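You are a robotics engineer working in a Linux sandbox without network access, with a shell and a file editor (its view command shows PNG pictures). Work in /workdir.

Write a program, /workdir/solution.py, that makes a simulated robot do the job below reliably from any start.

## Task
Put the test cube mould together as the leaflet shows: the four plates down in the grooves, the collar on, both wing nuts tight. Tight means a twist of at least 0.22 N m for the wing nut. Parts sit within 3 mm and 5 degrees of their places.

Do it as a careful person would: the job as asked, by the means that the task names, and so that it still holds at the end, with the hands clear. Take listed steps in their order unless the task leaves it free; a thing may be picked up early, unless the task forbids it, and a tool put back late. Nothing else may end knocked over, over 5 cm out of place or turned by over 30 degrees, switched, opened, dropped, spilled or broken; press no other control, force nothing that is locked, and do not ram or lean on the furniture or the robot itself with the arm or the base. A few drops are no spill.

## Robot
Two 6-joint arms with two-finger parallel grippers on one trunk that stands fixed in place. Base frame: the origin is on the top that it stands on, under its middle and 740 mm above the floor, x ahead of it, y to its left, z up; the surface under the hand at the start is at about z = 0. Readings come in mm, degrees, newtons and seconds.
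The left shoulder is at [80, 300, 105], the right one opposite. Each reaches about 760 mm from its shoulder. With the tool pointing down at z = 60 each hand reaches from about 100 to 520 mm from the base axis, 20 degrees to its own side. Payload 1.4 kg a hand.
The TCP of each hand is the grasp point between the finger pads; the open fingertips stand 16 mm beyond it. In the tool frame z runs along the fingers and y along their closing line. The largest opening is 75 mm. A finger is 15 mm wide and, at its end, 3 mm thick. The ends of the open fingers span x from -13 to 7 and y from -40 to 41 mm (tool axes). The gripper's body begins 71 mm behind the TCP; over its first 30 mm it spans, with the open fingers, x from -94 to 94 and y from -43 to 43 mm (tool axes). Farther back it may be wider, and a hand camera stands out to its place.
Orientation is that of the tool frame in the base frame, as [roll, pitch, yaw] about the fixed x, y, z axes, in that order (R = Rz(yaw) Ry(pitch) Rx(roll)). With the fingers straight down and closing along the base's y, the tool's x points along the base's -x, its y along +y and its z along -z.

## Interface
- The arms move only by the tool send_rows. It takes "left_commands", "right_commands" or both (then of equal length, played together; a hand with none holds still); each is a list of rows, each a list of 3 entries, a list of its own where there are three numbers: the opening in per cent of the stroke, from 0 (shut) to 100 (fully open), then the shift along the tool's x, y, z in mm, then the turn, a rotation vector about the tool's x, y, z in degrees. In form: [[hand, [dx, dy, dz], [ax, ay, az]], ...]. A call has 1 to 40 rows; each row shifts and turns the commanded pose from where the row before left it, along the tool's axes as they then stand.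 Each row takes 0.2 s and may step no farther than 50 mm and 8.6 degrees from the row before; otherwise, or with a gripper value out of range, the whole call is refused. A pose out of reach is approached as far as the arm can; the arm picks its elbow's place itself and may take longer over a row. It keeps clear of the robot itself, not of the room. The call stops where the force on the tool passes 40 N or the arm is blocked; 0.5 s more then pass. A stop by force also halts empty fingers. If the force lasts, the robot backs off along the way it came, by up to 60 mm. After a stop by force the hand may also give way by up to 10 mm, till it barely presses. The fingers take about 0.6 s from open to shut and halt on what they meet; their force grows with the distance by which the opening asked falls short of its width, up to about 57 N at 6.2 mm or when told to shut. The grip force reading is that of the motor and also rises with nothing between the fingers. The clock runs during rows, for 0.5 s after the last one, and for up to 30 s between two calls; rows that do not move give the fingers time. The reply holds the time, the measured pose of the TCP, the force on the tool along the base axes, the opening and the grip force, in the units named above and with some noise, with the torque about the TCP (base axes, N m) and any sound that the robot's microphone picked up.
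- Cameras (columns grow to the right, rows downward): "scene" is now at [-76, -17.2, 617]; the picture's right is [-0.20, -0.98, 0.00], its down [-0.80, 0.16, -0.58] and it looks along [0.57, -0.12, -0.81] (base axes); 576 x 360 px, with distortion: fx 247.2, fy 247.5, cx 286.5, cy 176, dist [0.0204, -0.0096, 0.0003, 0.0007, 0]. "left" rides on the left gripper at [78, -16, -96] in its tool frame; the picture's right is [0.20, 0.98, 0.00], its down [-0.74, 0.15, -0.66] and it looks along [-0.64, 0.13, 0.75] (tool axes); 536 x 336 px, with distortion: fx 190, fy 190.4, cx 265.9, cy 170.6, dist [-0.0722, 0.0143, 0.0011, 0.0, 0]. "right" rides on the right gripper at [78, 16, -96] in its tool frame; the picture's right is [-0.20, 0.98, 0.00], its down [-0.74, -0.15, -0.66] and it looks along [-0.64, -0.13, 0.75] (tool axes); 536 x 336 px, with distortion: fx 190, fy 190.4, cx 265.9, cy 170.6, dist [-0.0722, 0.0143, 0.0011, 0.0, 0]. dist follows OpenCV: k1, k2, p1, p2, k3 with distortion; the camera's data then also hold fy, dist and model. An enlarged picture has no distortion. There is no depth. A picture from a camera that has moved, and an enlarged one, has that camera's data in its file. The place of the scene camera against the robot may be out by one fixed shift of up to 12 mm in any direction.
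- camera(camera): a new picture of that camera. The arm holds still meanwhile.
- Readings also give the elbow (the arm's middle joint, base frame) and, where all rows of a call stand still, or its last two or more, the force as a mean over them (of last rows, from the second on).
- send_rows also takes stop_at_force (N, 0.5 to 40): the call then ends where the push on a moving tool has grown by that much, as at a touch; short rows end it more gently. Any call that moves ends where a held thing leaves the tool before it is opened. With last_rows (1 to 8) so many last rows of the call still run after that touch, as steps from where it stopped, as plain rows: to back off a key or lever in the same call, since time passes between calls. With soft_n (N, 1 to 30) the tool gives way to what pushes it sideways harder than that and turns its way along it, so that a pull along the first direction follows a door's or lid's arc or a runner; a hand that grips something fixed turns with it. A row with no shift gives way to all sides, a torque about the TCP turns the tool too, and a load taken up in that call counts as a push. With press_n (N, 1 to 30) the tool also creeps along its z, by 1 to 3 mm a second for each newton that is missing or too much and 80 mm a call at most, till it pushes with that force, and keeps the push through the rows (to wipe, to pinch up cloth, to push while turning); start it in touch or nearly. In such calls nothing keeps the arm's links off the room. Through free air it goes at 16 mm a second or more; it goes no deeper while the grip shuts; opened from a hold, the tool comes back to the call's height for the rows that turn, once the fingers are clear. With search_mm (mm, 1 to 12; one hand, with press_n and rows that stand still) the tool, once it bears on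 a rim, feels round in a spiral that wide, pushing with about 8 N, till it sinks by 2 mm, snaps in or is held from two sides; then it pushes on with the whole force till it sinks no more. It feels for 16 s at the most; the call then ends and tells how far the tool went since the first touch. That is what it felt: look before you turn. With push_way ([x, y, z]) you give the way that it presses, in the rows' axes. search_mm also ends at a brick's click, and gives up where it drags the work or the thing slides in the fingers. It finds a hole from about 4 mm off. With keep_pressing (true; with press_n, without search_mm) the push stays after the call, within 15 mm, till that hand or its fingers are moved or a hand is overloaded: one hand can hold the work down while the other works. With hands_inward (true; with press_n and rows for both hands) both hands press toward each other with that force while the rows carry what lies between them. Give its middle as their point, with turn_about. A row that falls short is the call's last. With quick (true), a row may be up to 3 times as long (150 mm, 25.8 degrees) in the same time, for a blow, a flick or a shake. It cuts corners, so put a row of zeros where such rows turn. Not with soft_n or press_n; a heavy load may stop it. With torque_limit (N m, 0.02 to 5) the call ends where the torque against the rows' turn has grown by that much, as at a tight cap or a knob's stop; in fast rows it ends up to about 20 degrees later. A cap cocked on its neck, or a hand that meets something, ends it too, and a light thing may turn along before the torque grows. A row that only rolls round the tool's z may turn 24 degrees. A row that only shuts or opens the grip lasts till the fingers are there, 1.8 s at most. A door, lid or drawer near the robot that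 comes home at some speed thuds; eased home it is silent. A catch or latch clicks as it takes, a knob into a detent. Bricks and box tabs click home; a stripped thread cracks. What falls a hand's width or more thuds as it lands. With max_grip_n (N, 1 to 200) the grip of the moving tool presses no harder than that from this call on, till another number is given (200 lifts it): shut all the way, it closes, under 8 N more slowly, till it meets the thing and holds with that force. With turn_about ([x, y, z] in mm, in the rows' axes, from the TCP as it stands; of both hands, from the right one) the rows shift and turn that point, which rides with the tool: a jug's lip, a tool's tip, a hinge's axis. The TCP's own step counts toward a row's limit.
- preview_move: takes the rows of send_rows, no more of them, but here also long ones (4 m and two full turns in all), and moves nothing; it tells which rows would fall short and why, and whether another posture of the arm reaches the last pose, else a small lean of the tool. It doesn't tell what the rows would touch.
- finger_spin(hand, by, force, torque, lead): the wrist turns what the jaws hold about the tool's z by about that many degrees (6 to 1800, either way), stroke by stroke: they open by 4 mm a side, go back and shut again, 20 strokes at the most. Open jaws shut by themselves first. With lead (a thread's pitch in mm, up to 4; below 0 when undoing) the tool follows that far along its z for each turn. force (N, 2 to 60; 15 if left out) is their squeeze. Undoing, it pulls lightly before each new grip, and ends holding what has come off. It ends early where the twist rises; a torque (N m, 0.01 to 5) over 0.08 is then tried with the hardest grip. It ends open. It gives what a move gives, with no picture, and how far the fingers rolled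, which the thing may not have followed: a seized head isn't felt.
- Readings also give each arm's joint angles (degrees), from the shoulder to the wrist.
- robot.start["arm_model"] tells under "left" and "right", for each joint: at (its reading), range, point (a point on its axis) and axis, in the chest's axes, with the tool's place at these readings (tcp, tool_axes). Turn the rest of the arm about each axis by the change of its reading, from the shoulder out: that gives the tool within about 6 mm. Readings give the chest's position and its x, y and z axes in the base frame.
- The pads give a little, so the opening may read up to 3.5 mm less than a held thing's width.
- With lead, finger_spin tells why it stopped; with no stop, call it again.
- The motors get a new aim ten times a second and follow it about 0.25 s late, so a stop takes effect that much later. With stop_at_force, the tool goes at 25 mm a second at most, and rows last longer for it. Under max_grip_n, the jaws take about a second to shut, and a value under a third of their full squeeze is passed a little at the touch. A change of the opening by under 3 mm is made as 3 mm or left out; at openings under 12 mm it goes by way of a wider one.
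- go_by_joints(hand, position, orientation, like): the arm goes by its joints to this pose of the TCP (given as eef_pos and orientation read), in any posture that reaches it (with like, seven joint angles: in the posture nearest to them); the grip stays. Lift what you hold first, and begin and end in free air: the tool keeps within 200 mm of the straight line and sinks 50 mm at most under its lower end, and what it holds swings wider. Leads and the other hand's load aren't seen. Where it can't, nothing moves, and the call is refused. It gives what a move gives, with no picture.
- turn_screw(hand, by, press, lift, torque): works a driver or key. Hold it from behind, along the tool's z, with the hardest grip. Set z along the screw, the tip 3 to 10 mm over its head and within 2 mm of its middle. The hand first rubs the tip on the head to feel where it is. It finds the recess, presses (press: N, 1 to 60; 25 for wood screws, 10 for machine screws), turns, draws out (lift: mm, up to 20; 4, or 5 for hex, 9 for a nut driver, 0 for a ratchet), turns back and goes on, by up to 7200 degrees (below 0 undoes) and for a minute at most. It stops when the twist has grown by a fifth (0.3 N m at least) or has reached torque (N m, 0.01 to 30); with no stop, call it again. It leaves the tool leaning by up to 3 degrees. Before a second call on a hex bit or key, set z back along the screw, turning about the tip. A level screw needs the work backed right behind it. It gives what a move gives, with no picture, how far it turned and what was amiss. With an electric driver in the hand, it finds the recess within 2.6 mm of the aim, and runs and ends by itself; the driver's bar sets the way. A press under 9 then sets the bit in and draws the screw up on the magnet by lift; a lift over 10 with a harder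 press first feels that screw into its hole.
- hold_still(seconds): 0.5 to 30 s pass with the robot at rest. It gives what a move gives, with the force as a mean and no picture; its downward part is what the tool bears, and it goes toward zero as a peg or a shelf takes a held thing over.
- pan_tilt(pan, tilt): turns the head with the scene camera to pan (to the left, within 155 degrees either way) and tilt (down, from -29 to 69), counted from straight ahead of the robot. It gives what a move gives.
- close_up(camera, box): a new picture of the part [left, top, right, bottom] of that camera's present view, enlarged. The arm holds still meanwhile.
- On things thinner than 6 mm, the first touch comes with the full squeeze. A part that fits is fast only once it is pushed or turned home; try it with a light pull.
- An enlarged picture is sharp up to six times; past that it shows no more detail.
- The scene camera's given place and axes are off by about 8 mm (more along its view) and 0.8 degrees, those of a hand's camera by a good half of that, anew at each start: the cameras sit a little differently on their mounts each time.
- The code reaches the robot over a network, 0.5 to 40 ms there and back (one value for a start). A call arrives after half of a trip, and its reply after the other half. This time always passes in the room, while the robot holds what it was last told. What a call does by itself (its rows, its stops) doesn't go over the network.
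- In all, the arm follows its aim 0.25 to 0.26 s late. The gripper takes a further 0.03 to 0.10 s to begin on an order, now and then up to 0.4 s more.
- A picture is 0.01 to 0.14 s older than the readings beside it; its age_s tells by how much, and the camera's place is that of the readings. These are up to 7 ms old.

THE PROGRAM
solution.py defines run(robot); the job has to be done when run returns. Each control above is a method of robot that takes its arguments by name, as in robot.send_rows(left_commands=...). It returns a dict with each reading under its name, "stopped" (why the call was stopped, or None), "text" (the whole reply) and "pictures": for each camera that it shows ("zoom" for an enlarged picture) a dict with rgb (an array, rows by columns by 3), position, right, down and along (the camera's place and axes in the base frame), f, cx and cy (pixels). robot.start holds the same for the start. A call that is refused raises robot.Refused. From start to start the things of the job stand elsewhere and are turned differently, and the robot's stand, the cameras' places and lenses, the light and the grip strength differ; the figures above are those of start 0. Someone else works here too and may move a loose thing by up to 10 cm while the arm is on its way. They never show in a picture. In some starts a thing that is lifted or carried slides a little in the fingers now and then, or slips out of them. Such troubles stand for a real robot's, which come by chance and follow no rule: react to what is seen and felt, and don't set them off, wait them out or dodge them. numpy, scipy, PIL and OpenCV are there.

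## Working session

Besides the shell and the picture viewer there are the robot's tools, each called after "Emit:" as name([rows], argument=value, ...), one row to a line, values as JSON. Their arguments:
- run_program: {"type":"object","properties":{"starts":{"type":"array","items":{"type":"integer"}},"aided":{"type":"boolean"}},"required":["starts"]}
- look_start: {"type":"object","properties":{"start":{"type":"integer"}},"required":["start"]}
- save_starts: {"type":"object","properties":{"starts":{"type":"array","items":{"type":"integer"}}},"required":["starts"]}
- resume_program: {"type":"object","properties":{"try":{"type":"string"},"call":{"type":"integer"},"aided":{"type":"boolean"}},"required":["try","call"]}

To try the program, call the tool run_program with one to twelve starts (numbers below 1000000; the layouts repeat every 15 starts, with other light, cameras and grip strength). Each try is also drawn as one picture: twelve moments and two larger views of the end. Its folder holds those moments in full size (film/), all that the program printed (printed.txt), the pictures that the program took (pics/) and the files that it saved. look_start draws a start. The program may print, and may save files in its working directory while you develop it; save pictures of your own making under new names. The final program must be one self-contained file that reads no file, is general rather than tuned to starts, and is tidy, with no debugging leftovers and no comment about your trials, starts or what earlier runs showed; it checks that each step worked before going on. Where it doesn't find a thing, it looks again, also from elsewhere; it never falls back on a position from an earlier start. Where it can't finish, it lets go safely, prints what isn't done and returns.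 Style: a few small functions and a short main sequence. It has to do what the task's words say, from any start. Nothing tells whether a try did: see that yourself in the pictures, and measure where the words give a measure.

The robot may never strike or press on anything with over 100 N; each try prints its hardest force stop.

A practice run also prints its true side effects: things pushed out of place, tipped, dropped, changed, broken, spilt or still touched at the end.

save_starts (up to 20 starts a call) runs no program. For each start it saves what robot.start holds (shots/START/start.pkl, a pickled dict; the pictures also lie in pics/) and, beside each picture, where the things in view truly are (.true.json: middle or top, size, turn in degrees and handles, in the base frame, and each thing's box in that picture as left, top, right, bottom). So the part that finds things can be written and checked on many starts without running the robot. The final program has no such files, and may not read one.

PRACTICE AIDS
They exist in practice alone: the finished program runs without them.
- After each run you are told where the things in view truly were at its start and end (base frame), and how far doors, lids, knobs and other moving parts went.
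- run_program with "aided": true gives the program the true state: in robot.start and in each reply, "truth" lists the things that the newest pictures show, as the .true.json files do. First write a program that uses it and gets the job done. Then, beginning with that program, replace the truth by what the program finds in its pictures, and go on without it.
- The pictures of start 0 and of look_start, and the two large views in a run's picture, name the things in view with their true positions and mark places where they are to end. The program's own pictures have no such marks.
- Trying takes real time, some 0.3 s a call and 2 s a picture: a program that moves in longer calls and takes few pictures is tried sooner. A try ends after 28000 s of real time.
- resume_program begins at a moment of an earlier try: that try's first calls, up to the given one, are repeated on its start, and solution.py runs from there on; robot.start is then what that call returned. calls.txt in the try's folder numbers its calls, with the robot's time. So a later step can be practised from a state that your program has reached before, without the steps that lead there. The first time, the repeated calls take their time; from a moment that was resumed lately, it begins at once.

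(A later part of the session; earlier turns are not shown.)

```bash
cd /workdir; cat src/p5*; cat src/p6*
```

```text
# ---------------------------------------------------------------- one arm

def camera_pose(picture):
    return pose(picture['position'], Rotation.from_matrix(np.c_[picture['right'], picture['down'], picture['along']]).as_matrix())


class Arm:
    """An arm with its gripper and camera. Postures and poses are the true ones, unless they are called read."""
    # The calibration: offsets of the six joints, sag of shoulder and elbow, tilt of the camera,
    # height of the stand, and further offsets of the joints that hold only near the present posture.
    LOCAL = np.array([.15, .15, .2, .25, .25, .25])
    UNCERTAINTY = np.r_[[2.5] * 6, .5, .5, .5, .5, .5, 2, LOCAL]
    FRICTION = np.array([.05, .2, .05, .3, .4, .5])  # how far each joint trails its aim

    def __init__(self, robot, hand):
        self.robot, self.hand, self.calibration = robot, hand, np.zeros(18)
        self.take(robot.start)
        self.lens = robot.start['pictures'][hand]
        self.mount, self.mount_error = inv(self.read_pose) @ camera_pose(self.lens), np.zeros(3)
        self.aim, self.opening = self.read_pose, 75
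        self.bias, self.friction, self.way = np.zeros(6), self.FRICTION.copy(), np.zeros(6)
        self.held = self.grasp = self.hold = None  # the thing in the fingers, how it was taken, and its pose in the tool frame

    def take(self, reply):
        position, orientation, self.width, torque = (
            reply[f'{self.hand}_{name}'] for name in ('eef_pos', 'orientation', 'grip_width', 'ft_torque'))
        self.read_pose = pose(position, Rotation.from_euler('xyz', orientation, degrees=True).as_matrix())
        self.twist, self.stopped = torque[2], reply.get('stopped')

    def adjust(self, step):
        self.calibration += step

    def offsets(self, q, change=0):
        c = self.calibration + change
        upper, fore = np.sin(np.radians([q[..., 1], q[..., 1] + q[..., 2] - 14]))
        return c[:6] + c[12:] + np.multiply.outer(c[6] * (upper + .7 * fore), np.eye(6)[1]) + np.multiply.outer(c[7] * fore, np.eye(6)[2])

    def posture(self, change=0):
        q = inverse(self.hand, self.read_pose)
        return q + self.offsets(q, change)

    def tool(self, q=None, change=0):
        return shift(z=(self.calibration + change)[11]) @ forward(self.hand, self.posture(change) if q is None else q)

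    def eye(self, change=0, q=None):
        tilt = pose(TOUCH) @ turn(*(self.calibration + change)[8:11]) @ pose(-TOUCH)
        return self.tool(q, change) @ tilt @ pose(self.mount_error) @ self.mount

    def solve(self, T):
        return inverse(self.hand, shift(z=-self.calibration[11]) @ T)

    def slack(self, q):
        """How far the postures are from the nearest joint limit or the stretched elbow; negative beyond."""
        read = q - self.offsets(q)
        return np.nan_to_num(np.minimum(np.minimum(read - LOW, HIGH - read).min(-1), (read[..., 2] - 28) / 3), nan=-99)

    def shapes(self):
        frames = links(self.hand, self.posture())
        return [(hand_shape(round(self.width)), frames[6]), (UPPER_ARM, frames[1]), (FOREARM, frames[2])]

    def send(self, aims, rest=2, **options):
        """Sends read poses as rows, then some rows of rest. Tells whether they all ran."""
        rows = []
        for aim in list(aims) + list(aims[-1:] or [self.aim]) * rest:
            step, self.aim = inv(self.aim) @ aim, aim
            rows.append([self.opening / .75, step[:3, 3].tolist(), rotvec(step).tolist()])
        for k in range(0, len(rows), 40):
            self.take(self.robot.send_rows(**{self.hand + '_commands': rows[k:k + 40]}, **options))
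            if self.stopped:
                self.aim = self.read_pose
                break
        if self.held and self.width < 2:
            raise Trouble(f'the {self.held.kind.name} slipped out of the fingers')
        return not self.stopped

    def get_in_step(self):
        """Makes the commanded pose, which the rows count from, a known one."""
        orientation = Rotation.from_matrix(self.aim[:3, :3]).as_euler('xyz', degrees=True)
        self.take(self.robot.go_by_joints(hand=self.hand, position=self.aim[:3, 3].tolist(), orientation=orientation.tolist()))

    def follow(self, postures, **options):
        """Goes through the postures, leading each joint by its friction."""
        last, aims = self.posture(), []
        for q in postures:
            moves = np.abs(q - last) > .03 + .25 * self.FRICTION
            self.way, last = np.where(moves, np.sign(q - last), self.way), np.where(moves, q, last)
            aim = q - self.offsets(q) + self.bias + self.way * self.friction
            aims.append(forward(self.hand, np.clip(aim, LOW + .2, HIGH - .2)))
        return self.send(aims, **options)

    def learn_lead(self, start, goal):
        """Takes what a move through free air fell short into the lead of the joints."""
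        miss = np.clip(goal - self.posture(), -2, 2)
        self.bias += miss * np.where(np.abs(miss) > .5, .8, .5)
        if np.abs(goal - start).max() < 5:
            self.friction = np.clip(self.friction + .2 * miss.clip(-.4, .4) * self.way, 0, 1)

    def swing(self, corners):
        """Goes by straight joint moves from posture to posture."""
        start, postures = self.posture(), []
        for a, b in zip([start] + corners, corners):
            T = forward(self.hand, np.linspace(a, b, 11))
            count = max(norm(np.diff(T[:, :3, 3], axis=0), axis=1).sum() / 30, np.abs(b - a).sum() / 6)
            postures += list(np.linspace(a, b, int(count) + 2)[1:]) + [b]
        if not self.follow(postures):
            raise Trouble(f'the {self.hand} arm was stopped on its way')
        self.learn_lead(start, corners[-1])

    def line(self, T, step=6, **options):
        """Moves the tool straight to a pose, by so many mm or degrees a row. Tells whether it got there unstopped."""
        start = self.tool()
        touch = apply(start, TOUCH)
        move = difference(T, start, touch)
        shares = np.linspace(0, 1, int(max(norm(move[:3]), norm(move[3:])) / step) + 2)[1:]
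        postures = self.solve(np.array([nudge(start, share * move, touch) for share in shares]))
        if self.slack(postures[-1]) < -1 or np.isnan(postures).any():
            raise Trouble(f'the {self.hand} arm cannot reach that far')
        return self.follow(postures, **options)

    def settle(self, T, within=.6, tries=5):
        """Brings the tool exactly to a pose in free air."""
        for _ in range(tries):
            start = self.posture()
            miss = difference(T, self.tool(), apply(T, TOUCH))
            if norm(miss[:3]) < within and norm(miss[3:]) < within / 2:
                break
            if not self.line(T, stop_at_force=25) if norm(miss[:3]) > 8 else not self.line(T):
                raise Trouble(f'the {self.hand} hand met something')
            self.learn_lead(start, self.solve(T))

    def grip(self, opening):
        self.opening = opening
        self.send([], 3)

    def picture(self, points=None, margin=0):
        """A picture of the points with a margin in mm around them, or of all that the camera sees."""
        size = np.array(self.lens['rgb'].shape[1::-1])
        box = np.r_[0, 0, size]
        if points is not None:
            X = apply(inv(self.eye()), points)
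            rays = X[:, :2] / np.maximum(X[:, 2:], 1)
            squared = np.minimum((rays**2).sum(1, keepdims=True), 3)
            k1, k2 = self.lens['dist'][:2]
            pixels = rays * (1 + k1 * squared + k2 * squared**2) * self.lens['f'] + (self.lens['cx'], self.lens['cy'])
            pixels, per_mm = pixels.clip(0, size), self.lens['f'] / max(X[:, 2].mean(), 50)
            half = (np.ptp(pixels, axis=0) / 2 + margin * per_mm) / size
            half = np.clip(max(*half, per_mm / 6), 1 / 12, .5) * size
            centre = np.clip((pixels.min(0) + pixels.max(0)) / 2, half, size - half)
            box = np.r_[centre - half, centre + half]
        return self.robot.close_up(camera=self.hand, box=[int(round(b)) for b in box])['pictures']['zoom']

    def view(self, own, points=None, margin=0):
        picture = self.picture(points, margin)
        self.read_pose = camera_pose(picture) @ inv(self.mount)
        return View(picture, self.eye(), own)

    def find_fingers(self):
        """Measures where the camera sits against the open fingers."""
        jaws = Shape([s for k, s in enumerate(finger_solids(self.width)) if k % 3 < 2], spacing=1)
        view = View(self.picture(apply(self.tool(), jaws.corners[jaws.corners[:, 2] > -20]), 8), self.mount)
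        starts = slide(view, jaws, [], [shift(z=z) for z in (-6, 0, 6)], 14, blur=8)
        spread = np.diag(np.square([8, 8, 8, .3, .3, .3]))
        fit = max((Fit([view], jaws, [], T, np.eye(4), spread, TOUCH, (12, 10, 8, 6, 4, 3, 3)) for T in starts), key=lambda f: f.score)
        if fit.score > .2:
            self.mount_error = -fit.drift[:3]
        return fit.score > .2


# ---------------------------------------------------------------- keeping clear

def box(low, high, T=np.eye(4), radius=0):
    """An obstacle: the pose that leads into its frame, its half sizes, and the radius by which it is rounded."""
    low, high = np.array(low, float), np.array(high, float)
    return np.float32(inv(T @ pose((low + high) / 2))), np.float32((high - low) / 2), radius


def boxes_of(shape, T):
    return [box(s.min((0, 1)), s.max((0, 1)), T) for s in shape.solids]


def arm_boxes(hand, q):
    frames = links(hand, q)
    return [box((0, 0, 0), (0, 0, 264), frames[1], 50), box((0, 0, 10), (245, 0, 60), frames[2], 45),
            box((0, 0, -74), (45, 0, 0), frames[3], 40), box((-80, -35, -150), (90, 35, -5), frames[6], 25)]


def leaflet_boxes(T):
    """Its sloping front, its inside, and the wall behind it."""
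    return [box((-210, 0, 0), (210, 30, 305), T @ shift(y=-96) @ turn(x=-29.5), 8), box((-210, 0, 0), (210, 96, 170), T, 8),
            box((-2000, 100, -100), (2000, 900, 1500), T)]


TRUNK_BOXES = [box((0, 0, 0), (0, 0, 25), radius=55), box((0, 0, 0), (0, 0, 640), turn(y=-10), 32),
               box((-130, -20, 590), (-60, 20, 640), radius=50)] + [box((20, y - 105, 0), (100, y + 105, 6)) for y in (-300, 300)]


def balls(points, radius):
    return np.c_[points, np.full(len(points), radius)]


ARM_BALLS = {1: balls(grid([0], [0], [90, 150, 210, 264]), 50), 2: balls(grid([40, 95, 150, 200, 245], [0], [50]), 45),
             3: balls([(0, 0, -40), (45, 0, -74)], 38)}


@lru_cache(None)
def hand_balls(hand, opening):
    """Balls (x, y, z, radius) in the tool frame that stand for the gripper and its camera."""
    parts = [balls([(85, -16 * MIRROR[hand], -105)], 31), balls([(45, 0, -130), (0, 0, -135)], 24),
             balls(grid([-44], [0], [-130, -170]), 38), balls(grid([-66, -22], [-22, 22], [-98]), 28)]
    for z, back, out, radius in ((14.5, -5, 1.5, 1.6), (7, -12, 2.4, 2.2), (-2, -20, 3.3, 2.9), (-12, -29, 4.3, 3.6),
                                 (-23, -39, 7, 5.5), (-36, -54, 10, 7.5), (-58, -94, 14, 11)):
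        parts.append(balls(grid(np.linspace(back + radius, 7 - radius, 3 + (z < 0)), np.array([-1, 1]) * (opening / 2 + out), [z]), radius))
    return np.concatenate(parts)


def held_balls(shape, hold):
    cells = np.unique(np.round(shape.points / 10), axis=0, return_index=True)[1]
    return balls(apply(hold, shape.points[cells]), 2)


def distance(points, obstacle):
    into, half, radius = obstacle
    beyond = np.abs(points @ into[:3, :3].T + into[:3, 3]) - half
    return np.sqrt(np.square(np.maximum(beyond, 0)).sum(-1)) + np.minimum(beyond.max(-1), 0) - radius


def clearance(hand, q, tool_balls, obstacles, skim=False, enough=30):
    """How far the arm, in each of the postures, keeps from the obstacles, from itself and from the bench.

    With skim, the fingers may come as near to the bench as they like.
    """
    frames = links(hand, q)
    groups = [(frames[6], tool_balls)] + [(frames[j], b) for j, b in ARM_BALLS.items()]
    points, radii = np.float32(np.concatenate([apply(T, b[:, :3]) for T, b in groups], 1)), np.concatenate([b[:, 3] for _, b in groups])
    count = len(tool_balls)
    gaps = points[..., 2] - radii
    gaps = np.minimum(np.where(skim & (radii < 12) & (gaps > -1), enough, gaps), enough)
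    pedestal = box((0, 0, 0), (0, 0, 105), shift(60, 300 * MIRROR[hand]), 52)
    own = np.minimum(distance(points[:, :count], pedestal),
                     distance(apply(inv(frames[1]), points[:, :count]), box((0, 0, 0), (0, 0, 264), radius=50)))
    gaps[:, :count] = np.minimum(gaps[:, :count], own - radii[:count])
    centres = points[:, :count].mean(1, keepdims=True)
    sizes = (norm(points[:, :count] - centres, axis=2) + radii[:count]).max(1)
    for obstacle in obstacles:
        near = distance(centres[:, 0], obstacle) < sizes + enough
        gaps[near, :count] = np.minimum(gaps[near, :count], distance(points[near, :count], obstacle) - radii[:count])
        gaps[:, count:] = np.minimum(gaps[:, count:], distance(points[:, count:], obstacle) - radii[count:])
    return gaps.min(1)


def raised(arm, T, height):
    """The posture with the tool higher up than T, leaning outward no more than it has to; None if there is none."""
    T = shift(z=height) @ T
    outward = np.arctan2(T[1, 3] - 300 * MIRROR[arm.hand], T[0, 3] - 60)
    leans = [np.r_[0, 0, 0, np.sin(outward) * a, -np.cos(outward) * a, 0] for a in range(0, 70, 3)]
    postures = arm.solve(np.array([nudge(T, lean, T[:3, 3]) for lean in leans]))
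    good = np.flatnonzero(arm.slack(postures) > 1.5)
    return postures[good[0]] if len(good) else None


def route(arm, goal, gaps, margin=28):
    """Postures that lead the arm to the goal by straight joint moves; gaps gives the clearance of postures.

    The way keeps the margin, but for its ends, from which it draws away, and for going straight up or down there.
    """
    ends, chance = np.array([arm.posture(), goal]), np.random.default_rng(0)
    lifts = [(q, end) for end in (0, 1) for height in (0, 15, 35, 60, 100, 150, 220)
             for q in [raised(arm, arm.tool(ends[end]), height) if height else ends[end]] if q is not None]
    around, columns = (np.array(column) for column in zip(*lifts))
    tips, at_ends = arm.tool(ends)[:, :3, 3], gaps(ends)
    last = list(columns).index(1)

    def free(q, rate):
        away = norm(arm.tool(q)[:, None, :3, 3] - tips, axis=2)
        return gaps(q) >= np.minimum((at_ends - 2.5 + rate * away).min(1), margin)

    for count, rate in ((0, .3), (150, .3), (150, .1), (500, .03)):
        a, b = around[chance.integers(len(around), size=(2, count))]
        extra = a + (b - a) * chance.random((count, 1)) + chance.normal(size=(count, 6)) * chance.uniform(3, 40, (count, 1))
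        extra = extra[arm.slack(extra) > 1]
        nodes = np.concatenate([around, extra[free(extra, rate)] if len(extra) else extra])
        lengths = norm((nodes[:, None] - nodes) * (7, 7, 6, 4, 3, 2), axis=2) + 40
        checked = set()
        for _ in range(400):
            total, before = dijkstra(lengths, indices=last, return_predecessors=True)
            if total[0] > 1e8:
                break
            path = [0]
            while path[-1] != last:
                path.append(before[path[-1]])
            for i, j in zip(path, path[1:]):
                upright = max(i, j) < len(around) and columns[i] == columns[j]
                if (i, j) not in checked and not free(np.linspace(nodes[i], nodes[j], int(lengths[i, j] / 8)), 0 if upright else rate).all():
                    lengths[i, j] = lengths[j, i] = 1e9
                    break
                checked.add((i, j))
            else:
                return list(nodes[path[1:]])
    raise Trouble(f'the {arm.hand} arm finds no free way')
```

```bash
cd /workdir; cat src/p7*
```

```text
# ---------------------------------------------------------------- the bench: looking and getting about

def lookout(swing, way=1):
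    """A high posture in which the hand camera looks straight down."""
    return np.array([swing, -15, 85, 80, 90 - 33 * way, 103 * way], float)


PARKED = lookout(-35)
LOOKOUTS = [lookout(-27), lookout(35), lookout(27, -1), lookout(-85), lookout(-30, -1), lookout(80, -1), lookout(-140), lookout(-90, -1)]


def best_fit(views, shape, others, guesses, spread, hints=(), axes=np.eye(3)):
    """The best fit of a shape near any of the guesses; it is searched along the first two axes and about the third."""
    about = apply(guesses[0], shape.middle)
    sigmas = np.sqrt(np.r_[np.diag(axes @ spread[:3, :3] @ axes.T), axes[2] @ spread[3:, 3:] @ axes[2]])
    step = np.degrees(4 / norm(shape.corners - shape.middle, axis=1).max())
    turns = np.arange(-int(2.5 * sigmas[3] / step), int(2.5 * sigmas[3] / step) + 1) * step
    depths = np.outer((-1, 0, 1) if sigmas[2] > 5 else (0,), unit(about - views[0].T[:3, 3]) * sigmas[2])
    fits = []
    for guess in guesses:
        starts = [nudge(T, np.r_[depth, angle * axes[2]], apply(T, shape.middle))
                  for T in hints or [guess] for depth in depths for angle in turns[::len(turns) // 16 + 1]]
        starts = slide(views[0], shape, others, starts, np.clip(3 * sigmas[:2].max(), 5, 45), axes[:2], 3)
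        fits += [Fit(views, shape, others, T, guess, spread, about) for T in [guess] + starts]
    return max(fits, key=lambda fit: fit.score - .003 * fit.surprise)


def notches(view, T, others):
    """How much more the top of a side looks notched toward its +y than toward its -y."""
    points = apply(T, [(x + dx, y, 49.8) for x in GROOVES for y in (3, -3) for dx in (-7, 0, 7)])
    pixels = view.project(points)
    shows = (view.frames(pixels) & unhidden(points, view.T[:3, 3], view.own + others)).reshape(4, 6).all(1)
    tones = view.sample(view.tone, pixels[None]).reshape(4, 2, 3, 3)
    contrast = norm(tones[:, :, 1] - tones[:, :, ::2].mean(2), axis=2)
    return (contrast[:, 0] - contrast[:, 1]).clip(-.4, .4)[shows].sum()


class Bench:
    def __init__(self, robot):
        self.arms = [Arm(robot, hand) for hand in MIRROR]
        self.things, self.estimate, self.wood = [], Estimate(), {}
        self.chance, self.ground = np.random.default_rng(0), None
        for arm in self.arms:
            self.estimate.reset(arm, arm.UNCERTAINTY)

    def all(self, kind):
        return [thing for thing in self.things if thing.kind is kind]

    def other(self, arm):
        return self.arms[arm is self.arms[0]]

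    def add(self, thing, across, yaw):
        self.things.append(thing)
        self.estimate.reset(thing, resting(across, yaw))
        return thing

    def obstacles(self, *without):
        things = [thing for thing in self.things if thing not in without]
        return TRUNK_BOXES + [b for t in things for b in (leaflet_boxes(t.T) if t.kind is LEAFLET else boxes_of(t.shape, t.T))]

    def gaps(self, arm):
        """A function that gives the clearance of the arm and of what it holds, for postures."""
        other = self.other(arm)
        obstacles = self.obstacles() + arm_boxes(other.hand, other.posture())
        tool_balls = hand_balls(arm.hand, round(arm.width))
        if arm.held:
            tool_balls = np.r_[tool_balls, held_balls(arm.held.shape, arm.hold)]
        return lambda q: clearance(arm.hand, q, tool_balls, obstacles)

    def travel(self, arm, goal):
        arm.swing(route(arm, goal, self.gaps(arm)))

    def park(self, arm):
        if np.abs(arm.posture() - PARKED).max() > 12:
            self.travel(arm, PARKED)

    def view(self, arm, points=None, margin=0):
        self.estimate.fade(arm)
        return arm.view(arm.shapes() + self.other(arm).shapes() + [(TRUNK, np.eye(4))], points, margin)

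    def cover(self, arm, but):
        """What may hide a thing, other than the robot."""
        held = [(arm.held.shape, arm.tool() @ arm.hold)] if arm.held and arm.held is not but else []
        return held + [(thing.shape, thing.T) for thing in self.things if thing is not but]

    def measure(self, arm, thing, views, hints=(), least=.3):
        """Fits a thing in the views and learns from it. Tells whether it is there."""
        guesses = [thing.T] + [nudge(thing.T, np.array([0, 0, 0, 0, 0, 180]), thing.middle)] * (not thing.sure)
        fit = best_fit(views, thing.shape, self.cover(arm, thing), guesses, self.estimate.expect(arm, thing)[1], hints)
        if fit.score < least or fit.surprise > 35:
            return False
        thing.T, thing.sure = fit.guess, True
        self.estimate.absorb(arm, thing, fit)
        if thing.kind is SIDE:
            thing.evidence += notches(views[0], fit.T, self.cover(arm, thing))
            if thing.evidence < 0:
                thing.T, thing.evidence = thing.T @ HALF_TURN, -thing.evidence
        return True

    def look(self, arm, thing, **options):
        spread = self.estimate.expect(arm, thing)[1]
        margin = 8 + 3 * np.sqrt(np.diag(spread)[:3].max())
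        return self.measure(arm, thing, [self.view(arm, apply(thing.T, thing.shape.points), margin)], **options)

    def check(self, arm, thing):
        """Looks at a thing where it should be; if it is not there, finds it anew and gives up the move."""
        before = thing.T
        if not self.look(arm, thing):
            self.things.remove(thing)
            self.find_again(arm, thing)
            raise Trouble(f'the {thing.kind.name} was not where it had been')
        if norm(rotvec(inv(before) @ thing.T)) > 90:
            raise Trouble(f'the {thing.kind.name} stands the other way round')

    def find_again(self, arm, thing):
        """Looks for a thing that has moved, from the lookouts that are nearest to where it was."""
        stops = [(a, q) for a in self.arms for q in LOOKOUTS]
        for a, q in sorted(stops, key=lambda s: norm(apply(s[0].eye(q=s[1]), (0, -60, 450))[:2] - thing.middle[:2]))[:10]:
            if self.visit(a, q):
                view = self.view(a)
                for T in self.candidates(a, view, thing.kind, thing.middle, 350)[:6]:
                    if not self.is_taken(a, thing.kind, T) and self.examine(a, thing, T):
                        return
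        raise Trouble(f'the {thing.kind.name} is lost')

    def in_sight(self, view, arm, shape, T):
        """The share of a shape's edges that nothing hides and that lie in the picture."""
        facing = shape.visible(apply(inv(T), view.T[:3, 3]))
        return len(seen_edges(view, shape, T, [])) / max(len(facing), 1)

    def candidates(self, arm, view, kind, centre, reach):
        """The poses in which the colours of the view suggest a thing of this kind, the likeliest first."""
        tone = wood_tone(view)
        self.wood[arm] = self.wood.get(arm, (5, .5, .1)) if tone is None else tone
        images = colours(view, self.wood[arm])
        found = [f for p in kind.patterns for f in p.spot(view, images[p.colour], centre, reach)]
        return [T for _, T in sorted(found, key=lambda f: -f[0]) if self.in_sight(view, arm, kind.shape, T) > .35]

    def is_taken(self, arm, kind, T):
        """Whether a thing at this pose would be one that is known already, or out of all reach."""
        at = apply(T, kind.shape.middle)
        for thing in self.things:
            doubt = 3 * np.sqrt(np.diag(self.estimate.expect(arm, thing)[1])[:2].max())
            if thing.kind is kind and norm(at - thing.middle) < 15 + doubt:
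                return True
            if min(distance(at, b) for b in boxes_of(thing.shape, thing.T)) < 3:
                return True
        return norm((at[0] - 60, abs(at[1]) - 300)) > (900 if kind is LEAFLET else 700)

    def examine(self, arm, thing, T):
        """Takes a close look whether the thing is at about this pose, and if so counts it among the known ones."""
        thing.T, thing.sure, thing.evidence = T, False, 0
        self.add(thing, 12, 10 if thing.kind is NUT else 4)
        if not self.measure(arm, thing, [self.view(arm, apply(T, thing.shape.corners), 25)], least=.5):
            self.things.remove(thing)
        return thing.sure

    def scan(self, arm):
        """Looks from where the arm stands for what is still missing, and at the big things that are known."""
        view = self.view(arm)
        for kind in (BASE, COLLAR, RACK, SIDE, NUT, LEAFLET):
            known = self.all(kind)
            if len(known) < kind.count:
                for T in self.candidates(arm, view, kind, view.T[:3, 3], 620)[:4]:
                    if len(self.all(kind)) < kind.count and not self.is_taken(arm, kind, T):
                        self.examine(arm, Thing(kind), T)
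            elif kind in (BASE, COLLAR) and self.in_sight(view, arm, kind.shape, known[0].T) > .5:
                found = self.candidates(arm, view, kind, known[0].middle, 120)
                if found:
                    near = min((found[0], found[0] @ HALF_TURN), key=lambda T: norm(rotvec(inv(T) @ known[0].T)))
                    self.measure(arm, known[0], [self.view(arm, apply(near, kind.shape.corners), 25)], [near])

    def missing(self):
        return [kind.name for kind in KINDS if len(self.all(kind)) < kind.count]

    def survey(self):
        """Finds all the things, from as many lookouts as that takes."""
        for arm in self.arms:
            arm.get_in_step()
            arm.swing([np.r_[arm.posture()[0], PARKED[1:4], arm.posture()[4:]], LOOKOUTS[0]])
            if not any(arm.find_fingers() for _ in range(3)):
                raise Trouble(f'the {arm.hand} camera does not make out its fingers')
            arm.grip(0)
        for count, q in enumerate(LOOKOUTS * 2):
            if count >= 2 and not self.missing():
                break
            for arm in self.arms:
                if self.visit(arm, q):
                    self.scan(arm)
        if set(self.missing()) - {LEAFLET.name}:
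            raise Trouble('not found: ' + ', '.join(self.missing()))
        rack, = self.all(RACK)
        rack.shape = RACK_BODY
        for slot in RACK_SLOTS:
            self.add(Thing(PLATE, rack.T @ slot), 3, 2)
        self.ground = Delaunay([(60, -300), (60, 300)] + [thing.middle[:2] for thing in self.things])

    def visit(self, arm, q):
        """Takes the arm to a lookout, unless that is too near to something."""
        if clearance(arm.hand, q[None], hand_balls(arm.hand, 0), self.obstacles(), enough=60)[0] < 40:
            return False
        self.park(self.other(arm))
        self.travel(arm, q)
        return True
```

```bash
cd /workdir; cat src/p8*; cat src/p9*; cat exp/debug.py; cat build.sh show.sh fits.sh exp/sub.py exp/load.py
```

```text
# ---------------------------------------------------------------- choosing how to take a part

HOVER = 14  # the room that a hand or a part keeps before it goes down
RELAY = 5   # the cost of setting a part down on the way


def posture_costs(arm, poses, opening, obstacles, lift):
    """How awkward it is to have the tool at each of the poses, and lift higher; infinite where it cannot be."""
    low, high = arm.solve(poses), arm.solve(shift(z=lift) @ poses)
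    slack = np.minimum(arm.slack(low), arm.slack(high))
    costs, good = np.full(len(poses), np.inf), slack > .5
    if good.any():
        gaps = clearance(arm.hand, np.r_[low[good], high[good]], hand_balls(arm.hand, opening), obstacles, True, 15).reshape(2, -1).min(0)
        costs[good] = np.where(gaps > 1, np.maximum(7 - slack[good], 0)**2 / 8 + np.maximum(10 - gaps, 0)**2 / 12, np.inf)
    return costs


def hold_costs(bench, thing, poses, lift=None):
    """The cost of holding the thing at each pose, for each arm and grasp."""
    obstacles = bench.obstacles(thing)
    return np.array([g.cost / 2 + posture_costs(arm, poses @ g.T, g.opening, obstacles, lift or thing.kind.depth + HOVER)
                     for arm in bench.arms for g in thing.kind.grasps])


def rest_poses(bench, thing, count=500):
    """Poses in which the thing could be set down, clear of all else and well within the bench top."""
    spots = bench.chance.uniform(bench.ground.min_bound, bench.ground.max_bound, (20 * count, 2))
    rests = [pattern.rest for pattern in thing.kind.patterns]
    poses = np.array([shift(x, y) @ turn(z=bench.chance.uniform(0, 360)) @ rests[k % len(rests)]
                      for k, (x, y) in enumerate(spots[bench.ground.find_simplex(spots) >= 0])])
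    points = np.float32(apply(poses, held_balls(thing.shape, np.eye(4))[:, :3]))
    for obstacle in bench.obstacles(thing) + [box((60, y, 0), (60, y, 105), radius=52) for y in (-300, 300)]:
        free = distance(points, obstacle).min(1) > 20
        poses, points = poses[free], points[free]
    return poses[:count]


def plan(bench, thing, goals, entry, relays):
    """The first move on the best way to one of the goals: its cost, arm, grasp, and which goal or else which rest."""
    holds = [(arm, grasp) for arm in bench.arms for grasp in thing.kind.grasps]
    take = hold_costs(bench, thing, thing.T[None])[:, 0]
    seat = hold_costs(bench, thing, goals, entry + HOVER) + [[0 if grasp.seats else np.inf] for _, grasp in holds]
    ends, targets = seat, list(range(len(goals)))
    if relays:
        rests = rest_poses(bench, thing)
        costs, targets = hold_costs(bench, thing, rests), targets + list(rests)
        for _ in range(3):
            onward = (costs + ends.min(1, keepdims=True)).min(0) + RELAY
            ends = np.c_[seat, costs + onward]
    k, j = np.unravel_index((take[:, None] + ends).argmin(), ends.shape)
    return take[k] + ends[k, j], *holds[k], targets[j]


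# ---------------------------------------------------------------- taking and setting down

def reach(bench, arm, T):
    q = arm.solve(T)
    if arm.slack(q) < 0:
        raise Trouble(f'the {arm.hand} arm cannot reach that far')
    bench.travel(arm, q)


def approach(bench, arm, thing, hover, length):
    """Brings the tool over a thing; hover gives the tool's pose from the thing's.

    On the way it looks from higher up, and from where the camera sees the near end of so long a part.
    """
    T = hover(thing.T)
    ahead = unit(T[:3, 0] * (1, 1, 0)) * max(length / 2 - 60, 0)
    views = [raised(arm, pose(share * ahead) @ T, 50) for share in (1, .6, 0)]
    gaps = bench.gaps(arm)
    for q in [q for q in views if q is not None and gaps(q[None])[0] > 12][:1]:
        bench.travel(arm, q)
        bench.check(arm, thing)
    reach(bench, arm, hover(thing.T))
    bench.check(arm, thing)


def pick(bench, arm, thing, grasp):
    bench.park(bench.other(arm))
    arm.grip(grasp.opening)
    up = shift(z=thing.kind.depth + HOVER)
    approach(bench, arm, thing, lambda T: up @ T @ grasp.T, np.ptp(thing.shape.corners[:, 0]))
    goal = thing.T @ grasp.T
    arm.settle(shift(z=thing.kind.depth + 4) @ goal, 1.2)
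    if arm.line(goal, stop_at_force=22):
        arm.settle(goal, 1, 2)
        arm.grip(0)
    if arm.stopped or not -4 < arm.width - grasp.width < 1.5:
        back_off(arm, grasp.opening, up @ goal)
        raise Trouble(f'the {thing.kind.name} was not caught')
    bench.things.remove(thing)
    off = difference(inv(arm.tool()) @ thing.T, inv(grasp.T), TOUCH)
    arm.held, arm.grasp, arm.hold = thing, grasp, nudge(inv(grasp.T), off * (1, 0, 1, 0, 1, 0), TOUCH)
    arm.line(up @ goal)
    look_at_held(bench, arm)


def back_off(arm, opening, T):
    arm.grip(opening)
    arm.line(T)


def look_at_held(bench, arm):
    """Measures how the part sits in the fingers."""
    shape, T = arm.held.shape, arm.tool() @ arm.hold
    view = bench.view(arm, apply(T, shape.points), 12)
    tool = arm.tool()
    axes = np.kron(np.eye(2), tool[:3, :3])
    still, slid = (best_fit([view], shape, bench.cover(arm, arm.held), [tool @ arm.hold], axes @ np.diag(np.square(sigmas)) @ axes.T,
                            axes=tool[:3, [0, 2, 1]].T) for sigmas in ((.7, .4, .7, .5, .7, .5), (4, .7, 4, 1, 4, 1)))
    fit = slid if slid.score > still.score + .05 or still.surprise > 16 else still
    if fit.score < .3:
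        raise Trouble(f'the {arm.held.kind.name} does not show in the fingers')
    arm.hold = inv(tool) @ fit.T


def release(bench, arm, T):
    """Lets go of the part, which then rests at T, and lifts the hand off it."""
    thing, arm.held = arm.held, None
    thing.T = T
    bench.add(thing, 2, 2)
    back_off(arm, arm.grasp.opening, shift(z=thing.kind.depth + HOVER) @ arm.tool())
    return thing


def set_down(bench, arm, T):
    reach(bench, arm, shift(z=arm.held.kind.depth + HOVER) @ T @ inv(arm.hold))
    look_at_held(bench, arm)
    arm.settle(shift(z=5) @ T @ inv(arm.hold), 1)
    arm.line(shift(z=-2) @ T @ inv(arm.hold), 2)
    release(bench, arm, T)


def recover(bench):
    """Frees the hands after a move that went wrong: finds a part that was lost, or sets down one that is held."""
    for arm in bench.arms:
        thing = arm.held
        if thing and arm.width < 2:
            thing.T, arm.held = arm.tool() @ arm.hold, None
            bench.find_again(arm, thing)
        elif thing:
            rests = rest_poses(bench, thing)
            costs = posture_costs(arm, rests @ inv(arm.hold), arm.grasp.opening, bench.obstacles(), thing.kind.depth + HOVER)
            costs += norm(rests[:, :2, 3] - arm.tool()[:2, 3], axis=1) / 100
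            set_down(bench, arm, rests[costs.argmin()])


def height(arm, goal):
    return (apply(arm.tool(), TOUCH) - apply(goal, TOUCH))[2]


def work_in(arm, goal, entry):
    """Presses lightly and circles ever wider, till the held part sinks in below its entry."""
    radius, touch = .6, apply(goal, TOUCH)
    for _ in range(16):
        before = height(arm, goal)
        if before < entry - 5 or radius > 4.5:
            break
        angles = np.linspace(0, 2 * np.pi, int(8 + 4 * radius))
        arm.follow(arm.solve(np.array([nudge(goal, np.array([radius * np.cos(a), radius * np.sin(a), before - 2, 0, 0, .3 * np.sin(3 * a)]), touch)
                                       for a in angles])), rest=1)
        radius += .5 * (height(arm, goal) > before - 1)
    return height(arm, goal) < entry - 5


def insert(bench, arm, seat, entry):
    """Lowers the held part into its seat on the mould; entry is how far above it the two first meet."""
    mould, = bench.all(BASE)
    approach(bench, arm, mould, lambda T: shift(z=entry + HOVER) @ T @ seat @ inv(arm.hold), np.ptp(arm.held.shape.corners[:, 0]))
    for attempt in range(3):
        look_at_held(bench, arm)
        goal = mould.T @ seat @ inv(arm.hold)
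        arm.settle(shift(z=entry + 2.5) @ goal, .6, 6)
        arm.line(shift(z=entry - 2) @ goal, 1)
        if work_in(arm, goal, entry):
            sunk = arm.tool()
            arm.line(shift(z=-height(arm, goal) - 2.5) @ sunk, 3, stop_at_force=25)
            if height(arm, goal) < 2:
                return
        arm.line(shift(z=entry + 6) @ goal)
        bench.check(arm, mould)
    raise Trouble(f'the {arm.held.kind.name} does not go in')


# ---------------------------------------------------------------- the job

SIDE_SEATS = [shift(0, -PIN_Y, FLOOR), shift(0, PIN_Y, FLOOR) @ HALF_TURN]
PLATE_SEATS = [shift(x, 0, FLOOR) @ turn(z=90) for x in GROOVES]
COLLAR_SEATS = [shift(z=WALL_TOP)]


def fit_next(bench, kind, seats, entry):
    """Makes one move toward filling one of the seats, and strikes that seat off once it is filled."""
    mould, = bench.all(BASE)
    ways = [seat @ flip for seat in seats for flip in kind.symmetries]
    for relays in (False, True):
        cost, arm, grasp, target, thing = min(((*plan(bench, thing, mould.T @ ways, entry, relays), thing)
                                               for thing in bench.all(kind)), key=lambda move: move[0])
        if cost < RELAY + 1:
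            break
    if cost == np.inf:
        raise Trouble(f'no way found to move a {kind.name}')
    pick(bench, arm, thing, grasp)
    if not isinstance(target, int):
        return set_down(bench, arm, target)
    insert(bench, arm, ways[target], entry)
    release(bench, arm, mould.T @ ways[target])
    bench.look(arm, thing)
    bench.things.remove(thing)
    mould.shape = joined([(mould.shape, np.eye(4)), (thing.shape, ways[target])])
    del seats[target // len(kind.symmetries)]


def run(robot):
    bench = Bench(robot)
    bench.survey()
    for kind, seats, entry in ((SIDE, SIDE_SEATS, PIN_TOP - FLOOR), (PLATE, PLATE_SEATS, WALL_TOP - FLOOR), (COLLAR, COLLAR_SEATS, 18)):
        seats, failures = list(seats), 0
        while seats:
            try:
                fit_next(bench, kind, seats, entry)
            except Trouble:
                failures += 1
                if failures > 3:
                    raise
                recover(bench)


# ---------------------------------------------------------------- DEBUG LAYER (practice only)
import time as _time, pickle as _pickle, os as _os, traceback as _tb
np.set_printoptions(precision=1, suppress=True, linewidth=200)
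_LOG = open('dbg.txt', 'w'); _N = [0]; _CALLS = [0]; _T = [0.]
_os.makedirs('fits', exist_ok=True)
def dbg(*a):
    print(f'[{_CALLS[0]} t{_T[0]:.0f}]', *a, file=_LOG, flush=True)
def fmt(T):
    r = Rotation.from_matrix(T[:3, :3]).as_euler('xyz', degrees=True)
    return f'({T[0,3]:.1f},{T[1,3]:.1f},{T[2,3]:.1f}|{r[0]:.1f},{r[1]:.1f},{r[2]:.1f})'
def draw(view, shape, T, others, im=None, colour=(255, 0, 255)):
    if im is None: im = cv2.resize(view.rgb, None, fx=2, fy=2, interpolation=cv2.INTER_CUBIC)
    for u, v in view.project(apply(T, shape.points[seen_edges(view, shape, T, others)])) * 2 + .5:
        cv2.circle(im, (int(u * 8), int(v * 8)), 6, colour, -1, cv2.LINE_AA, 3)
    return im
_best_fit = best_fit
def best_fit(views, shape, others, guesses, spread, *a, **k):
    t0 = _time.time(); fit = _best_fit(views, shape, others, guesses, spread, *a, **k); _N[0] += 1
    name = next((kind.name for kind in KINDS if kind.shape is shape), 'mould')
    dbg(f'fit#{_N[0]} {name} sc={fit.score:.2f} su={fit.surprise:.0f} {fmt(fit.T)} d={getattr(fit, "drift", None)} sig={np.sqrt(np.diag(spread))} {_time.time()-t0:.1f}s')
    for i, v in enumerate(views):
        cv2.imwrite(f'fits/{_N[0]:03d}_{i}.jpg', draw(v, shape, fit.T, others)[..., ::-1], [1, 80])
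    _pickle.dump(dict(views=[dict(rgb=cv2.imencode('.png', v.rgb)[1], f=v.f, cx=v.centre[0], cy=v.centre[1], T=v.T, own=[(s.solids, T) for s, T in v.own]) for v in views],
                      shape=(shape.solids, shape.rims, name), others=[(s.solids, T) for s, T in others], guesses=guesses, spread=spread, a=a, k=k, T=fit.T), open(f'fits/{_N[0]:03d}.pkl', 'wb'))
    return fit
def _wrap(cls, name, show):
    f = getattr(cls, name)
    def g(self, *a, **k):
        r = f(self, *a, **k)
        s = show(self, r, *a, **k)
        if s: dbg(s)
        return r
    setattr(cls, name, g)
_wrap(Arm, 'find_fingers', lambda s, r: f'fingers {s.hand} {r} {s.mount_error}')
_wrap(Arm, 'swing', lambda s, r, c: f'swing {s.hand} n={len(c)} to {c[-1]} miss {s.posture() - c[-1]}')
_wrap(Arm, 'settle', lambda s, r, T, *a, **k: f'settle {s.hand} {fmt(T)} miss {difference(s.tool(), T, apply(T, TOUCH))}')
_wrap(Arm, 'line', lambda s, r, T, *a, **k: f'  line {s.hand} {k or ""} miss {difference(s.tool(), T, apply(T, TOUCH))} F={np.array(_LAST[0].get(s.hand + "_ft_force"))} w={s.width} {s.stopped or ""}')
_wrap(Arm, 'grip', lambda s, r, o: f'grip {s.hand} {o} -> {s.width} force {_LAST[0].get(s.hand + "_gripper_force")}')
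_wrap(Bench, 'candidates', lambda s, r, arm, view, kind, *a: f'cand {kind.name} ' + ' '.join(fmt(T) for T in r[:4]) if r else '')
_plan = plan
def plan(bench, thing, goals, entry, relays):
    t0 = _time.time(); r = _plan(bench, thing, goals, entry, relays)
    dbg(f'plan {thing.kind.name} at {thing.middle} relays={relays}: cost {r[0]:.1f} {r[1].hand} grasp {thing.kind.grasps.index(r[2])} -> {r[3] if isinstance(r[3], int) else fmt(r[3])} {_time.time()-t0:.1f}s'); return r
_Trouble_init = Trouble.__init__
def _ti(self, *a): dbg('TROUBLE', *a); _Trouble_init(self, *a)
Trouble.__init__ = _ti
_look_at_held = look_at_held
def look_at_held(bench, arm):
    h = arm.hold; _look_at_held(bench, arm); dbg('held moved', difference(arm.hold, h, TOUCH), 'w', arm.width)
_work_in = work_in
def work_in(arm, goal, entry):
    f = arm.follow; P = goal @ arm.hold; tr = []
    def show():
        d = difference(arm.tool(), goal, apply(goal, TOUCH)); tr.append(np.r_[d[:3] @ P[:3, :3], d[3:] @ P[:3, :3]] - (0, 0, entry, 0, 0, 0))
    def g(*a, **k): r = f(*a, **k); show(); return r
    show(); arm.follow = g
    try: r = _work_in(arm, goal, entry)
    finally: del arm.follow
    dbg(f'WORK {arm.held.kind.name} {r} n={len(tr) - 1} z={np.array(tr)[:, 2]} first={tr[0]} last={tr[-1]}'); return r
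_notches = notches
def notches(*a): r = _notches(*a); dbg(f'notch {r:.2f}'); return r
_OBS = []
_absorb = Estimate.absorb
def absorb(self, arm, thing, fit):
    _OBS.append(dict(n=_N[0], hand=arm.hand, read=arm.read_pose, mount=pose(arm.mount_error) @ arm.mount, eye=arm.eye(), T=fit.T, info=fit.information, kind=thing.kind.name, id=id(thing), cal=arm.calibration.copy(),
                     about=apply(fit.T, thing.shape.middle), score=fit.score, held=arm.held and arm.held.kind.name, way=arm.way))
    _pickle.dump(_OBS, open('obs.pkl', 'wb')); _absorb(self, arm, thing, fit)
Estimate.absorb = absorb
_LAST = [{}]
class _Robot:
    def __init__(self, robot): self._r, self.start, self.Refused = robot, robot.start, robot.Refused
    def __getattr__(self, name):
        def call(**k):
            _CALLS[0] += 1
            try: r = getattr(self._r, name)(**k)
            except self.Refused as e:
                dbg('REFUSED', name, e); raise
            if 'time' in r: _T[0] = r['time']; _LAST[0] = r
            if r.get('stopped'): dbg('STOPPED', name, r['stopped'])
            extra = [l for l in r['text'].split('\n') if l and not l.startswith(('time:', 'left_', 'right_', 'chest', 'head')) and 'joints allow' not in l and l != r.get('stopped')]
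            if name != 'close_up' and extra: dbg('   text:', name, ' | '.join(extra)[:300])
            return r
        return call
_Bench_init = Bench.__init__; _B = []
def _init(self, robot): _B.append(self); _Bench_init(self, robot)
Bench.__init__ = _init
_run = run
def run(robot):
    t0 = _time.time()
    try: _run(_Robot(robot))
    except Exception:
        dbg(_tb.format_exc()); print(_tb.format_exc().split('\n')[-2])
    for t in _B[0].things: dbg('thing', t.kind.name, t.middle, fmt(t.T))
    for a in _B[0].arms: dbg('cal', a.hand, a.calibration, 'gap', a.friction * 10)
    dbg(f'real {_time.time()-t0:.0f}s')
#!/bin/bash
# build.sh            -> final solution; build.sh dbg [main file] -> with debug layer
cd /workdir
if [ "$1" = dbg ]; then cat src/p[1-9]_*.py $2 exp/debug.py > solution.py; else cat src/p[1-9]_*.py > solution.py; fi
python3 -c "import ast;ast.parse(open('/workdir/solution.py').read())" && wc -l solution.py
#!/bin/bash
# show.sh RUN FROMCALL TOCALL [grep -v pattern]
awk -v a=$2 -v b=$3 '{n=substr($1,2)+0} /^\[/ && n>=a && n<=b' /workdir/runs/$1/dbg.txt | grep -Ev " cand |\] thing |${4:-zzzz}" | sed -E 's/ sig=\[[^]]*\]//; s/ [0-9.]+s$//; s/  +/ /g; s/\[ /[/g; s/ \]/]/g' | cut -c1-170
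#!/bin/bash
# fits.sh RUN SCALE COLS n n n ...
r=$1; s=$2; c=$3; shift 3; f=""
for n in "$@"; do f="$f $(ls /workdir/runs/$r/fits/$(printf %03d $n)_*.jpg)"; done
cd /workdir && python3 mont.py tmp/a.png $c $s $f
def sub(f,a,b,n=1):
    f='/workdir/'+f if '/' in f else __import__('glob').glob(f'/workdir/src/{f}_*.py')[0]
    s=open(f).read(); assert s.count(a)>=1,(f,a); assert n==0 or s.count(a)==n,(f,a,s.count(a)); open(f,'w').write(s.replace(a,b))
def cut(f,a,b,new):
    "replace from a up to (not including) b"
    f='/workdir/'+f if '/' in f else __import__('glob').glob(f'/workdir/src/{f}_*.py')[0]
    s=open(f).read(); i=s.index(a); j=s.index(b,i+1) if b else len(s); open(f,'w').write(s[:i]+new+s[j:])
from dev import *
import glob,time,sys,os
for f in sorted(glob.glob('/workdir/src/p[1-9]_*.py'))+['/workdir/exp/layouts.py']: exec(open(f).read())
np.set_printoptions(precision=2,suppress=True,linewidth=200)
def fmt(T):
    r = Rotation.from_matrix(T[:3, :3]).as_euler('xyz', degrees=True)
    return f'({T[0,3]:.1f},{T[1,3]:.1f},{T[2,3]:.1f}|{r[0]:.1f},{r[1]:.1f},{r[2]:.1f})'
def loadfit(run,n):
    d=pickle.load(open(f'/workdir/runs/{run}/fits/{n:03d}.pkl','rb'))
    mk=lambda L:[(Shape(s,spacing=99),T) for s,T in L]
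    d['views']=[View(dict(v,rgb=cv2.imdecode(v['rgb'],1)),v['T'],mk(v['own'])) for v in d['views']]
    d['others']=mk(d['others']); name=d['shape'][2]; d['name']=name
    d['shape']=next((k.shape for k in KINDS if k.name==name),None) or Shape(*d['shape'][:2])
    return d
def draw(view, shape, T, others=[], im=None, colour=(255, 0, 255)):
    if im is None: im = cv2.resize(view.rgb, None, fx=2, fy=2, interpolation=cv2.INTER_CUBIC)
    for u, v in view.project(apply(T, shape.points[seen_edges(view, shape, T, others)])) * 2 + .5:
        cv2.circle(im, (int(u * 8), int(v * 8)), 6, colour, -1, cv2.LINE_AA, 3)
    return im
```

View /workdir/start0/pics/000_scene.png

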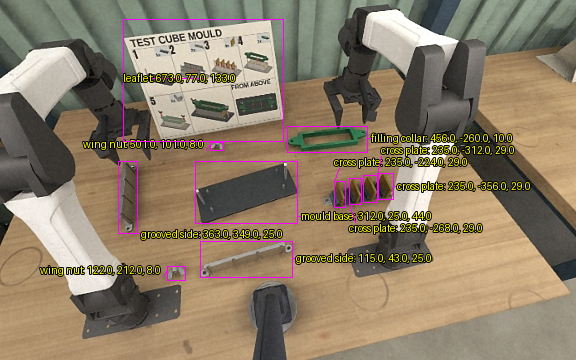

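```bash
cd /workdir; ls runs; ls runs/013_start4 | head -20; ls runs/013_start4/film; cat exp/layouts.py; cat shots/4/pics/000_scene.true.json | python3 -m json.tool | head -80
```

```text
002_start0
003_start8
005_start0
006_start0
007_start1
007_start10
007_start11
007_start12
007_start13
007_start14
007_start2
007_start3
007_start5
007_start6
007_start8
007_start9
008_start0
009_start0
010_start0
011_start0
012_start0
012_start4
013_start2
013_start4
calls.txt
dbg.txt
film
film.png
fits
obs.pkl
pics
printed.txt
solution.py
00_0s.png
01_45s.png
02_88s.png
03_127s.png
04_196s.png
05_284s.png
06_399s.png
07_557s.png
08_769s.png
09_906s.png
10_1060s.png
11_1206s.png
import json,glob,os
def truth(s):
    th={}
    for k in (s%15,s%15+15,s%15+30,s%15+45):
      for c in ('scene','left','right'):
        f=f'/workdir/shots/{k}/pics/000_{c}.true.json'
        if os.path.exists(f):
          for t in json.load(open(f))['things']: th[(t['name'],tuple(t['centre']))]=t
    return list(th.values())
{
    "time_s": 0.0,
    "things": [
        {
            "name": "mould base",
            "centre": [
                214.0,
                20.0,
                44.0
            ],
            "size": [
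                276.0,
                112.0,
                87.0
            ],
            "yaw": -86.0,
            "tilt": 0,
            "foot_top_z": [
                0.0,
                87.0
            ],
            "box": [
                228,
                184,
                353,
                230
            ]
        },
        {
            "name": "grooved side",
            "centre": [
                365.0,
                277.0,
                25.0
            ],
            "size": [
                225.0,
                19.0,
                50.0
            ],
            "yaw": -1.0,
            "tilt": 0,
            "foot_top_z": [
                0.0,
                50.0
            ],
            "box": [
                179,
                111,
                209,
                187
            ]
        },
        {
            "name": "grooved side",
            "centre": [
                216.0,
                352.0,
                25.0
            ],
            "size": [
                225.0,
                19.0,
                50.0
            ],
            "yaw": -93.0,
            "tilt": 0,
            "foot_top_z": [
                0.0,
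                50.0
            ],
            "box": [
                136,
                186,
                197,
                206
            ]
        },
        {
            "name": "cross plate",
```

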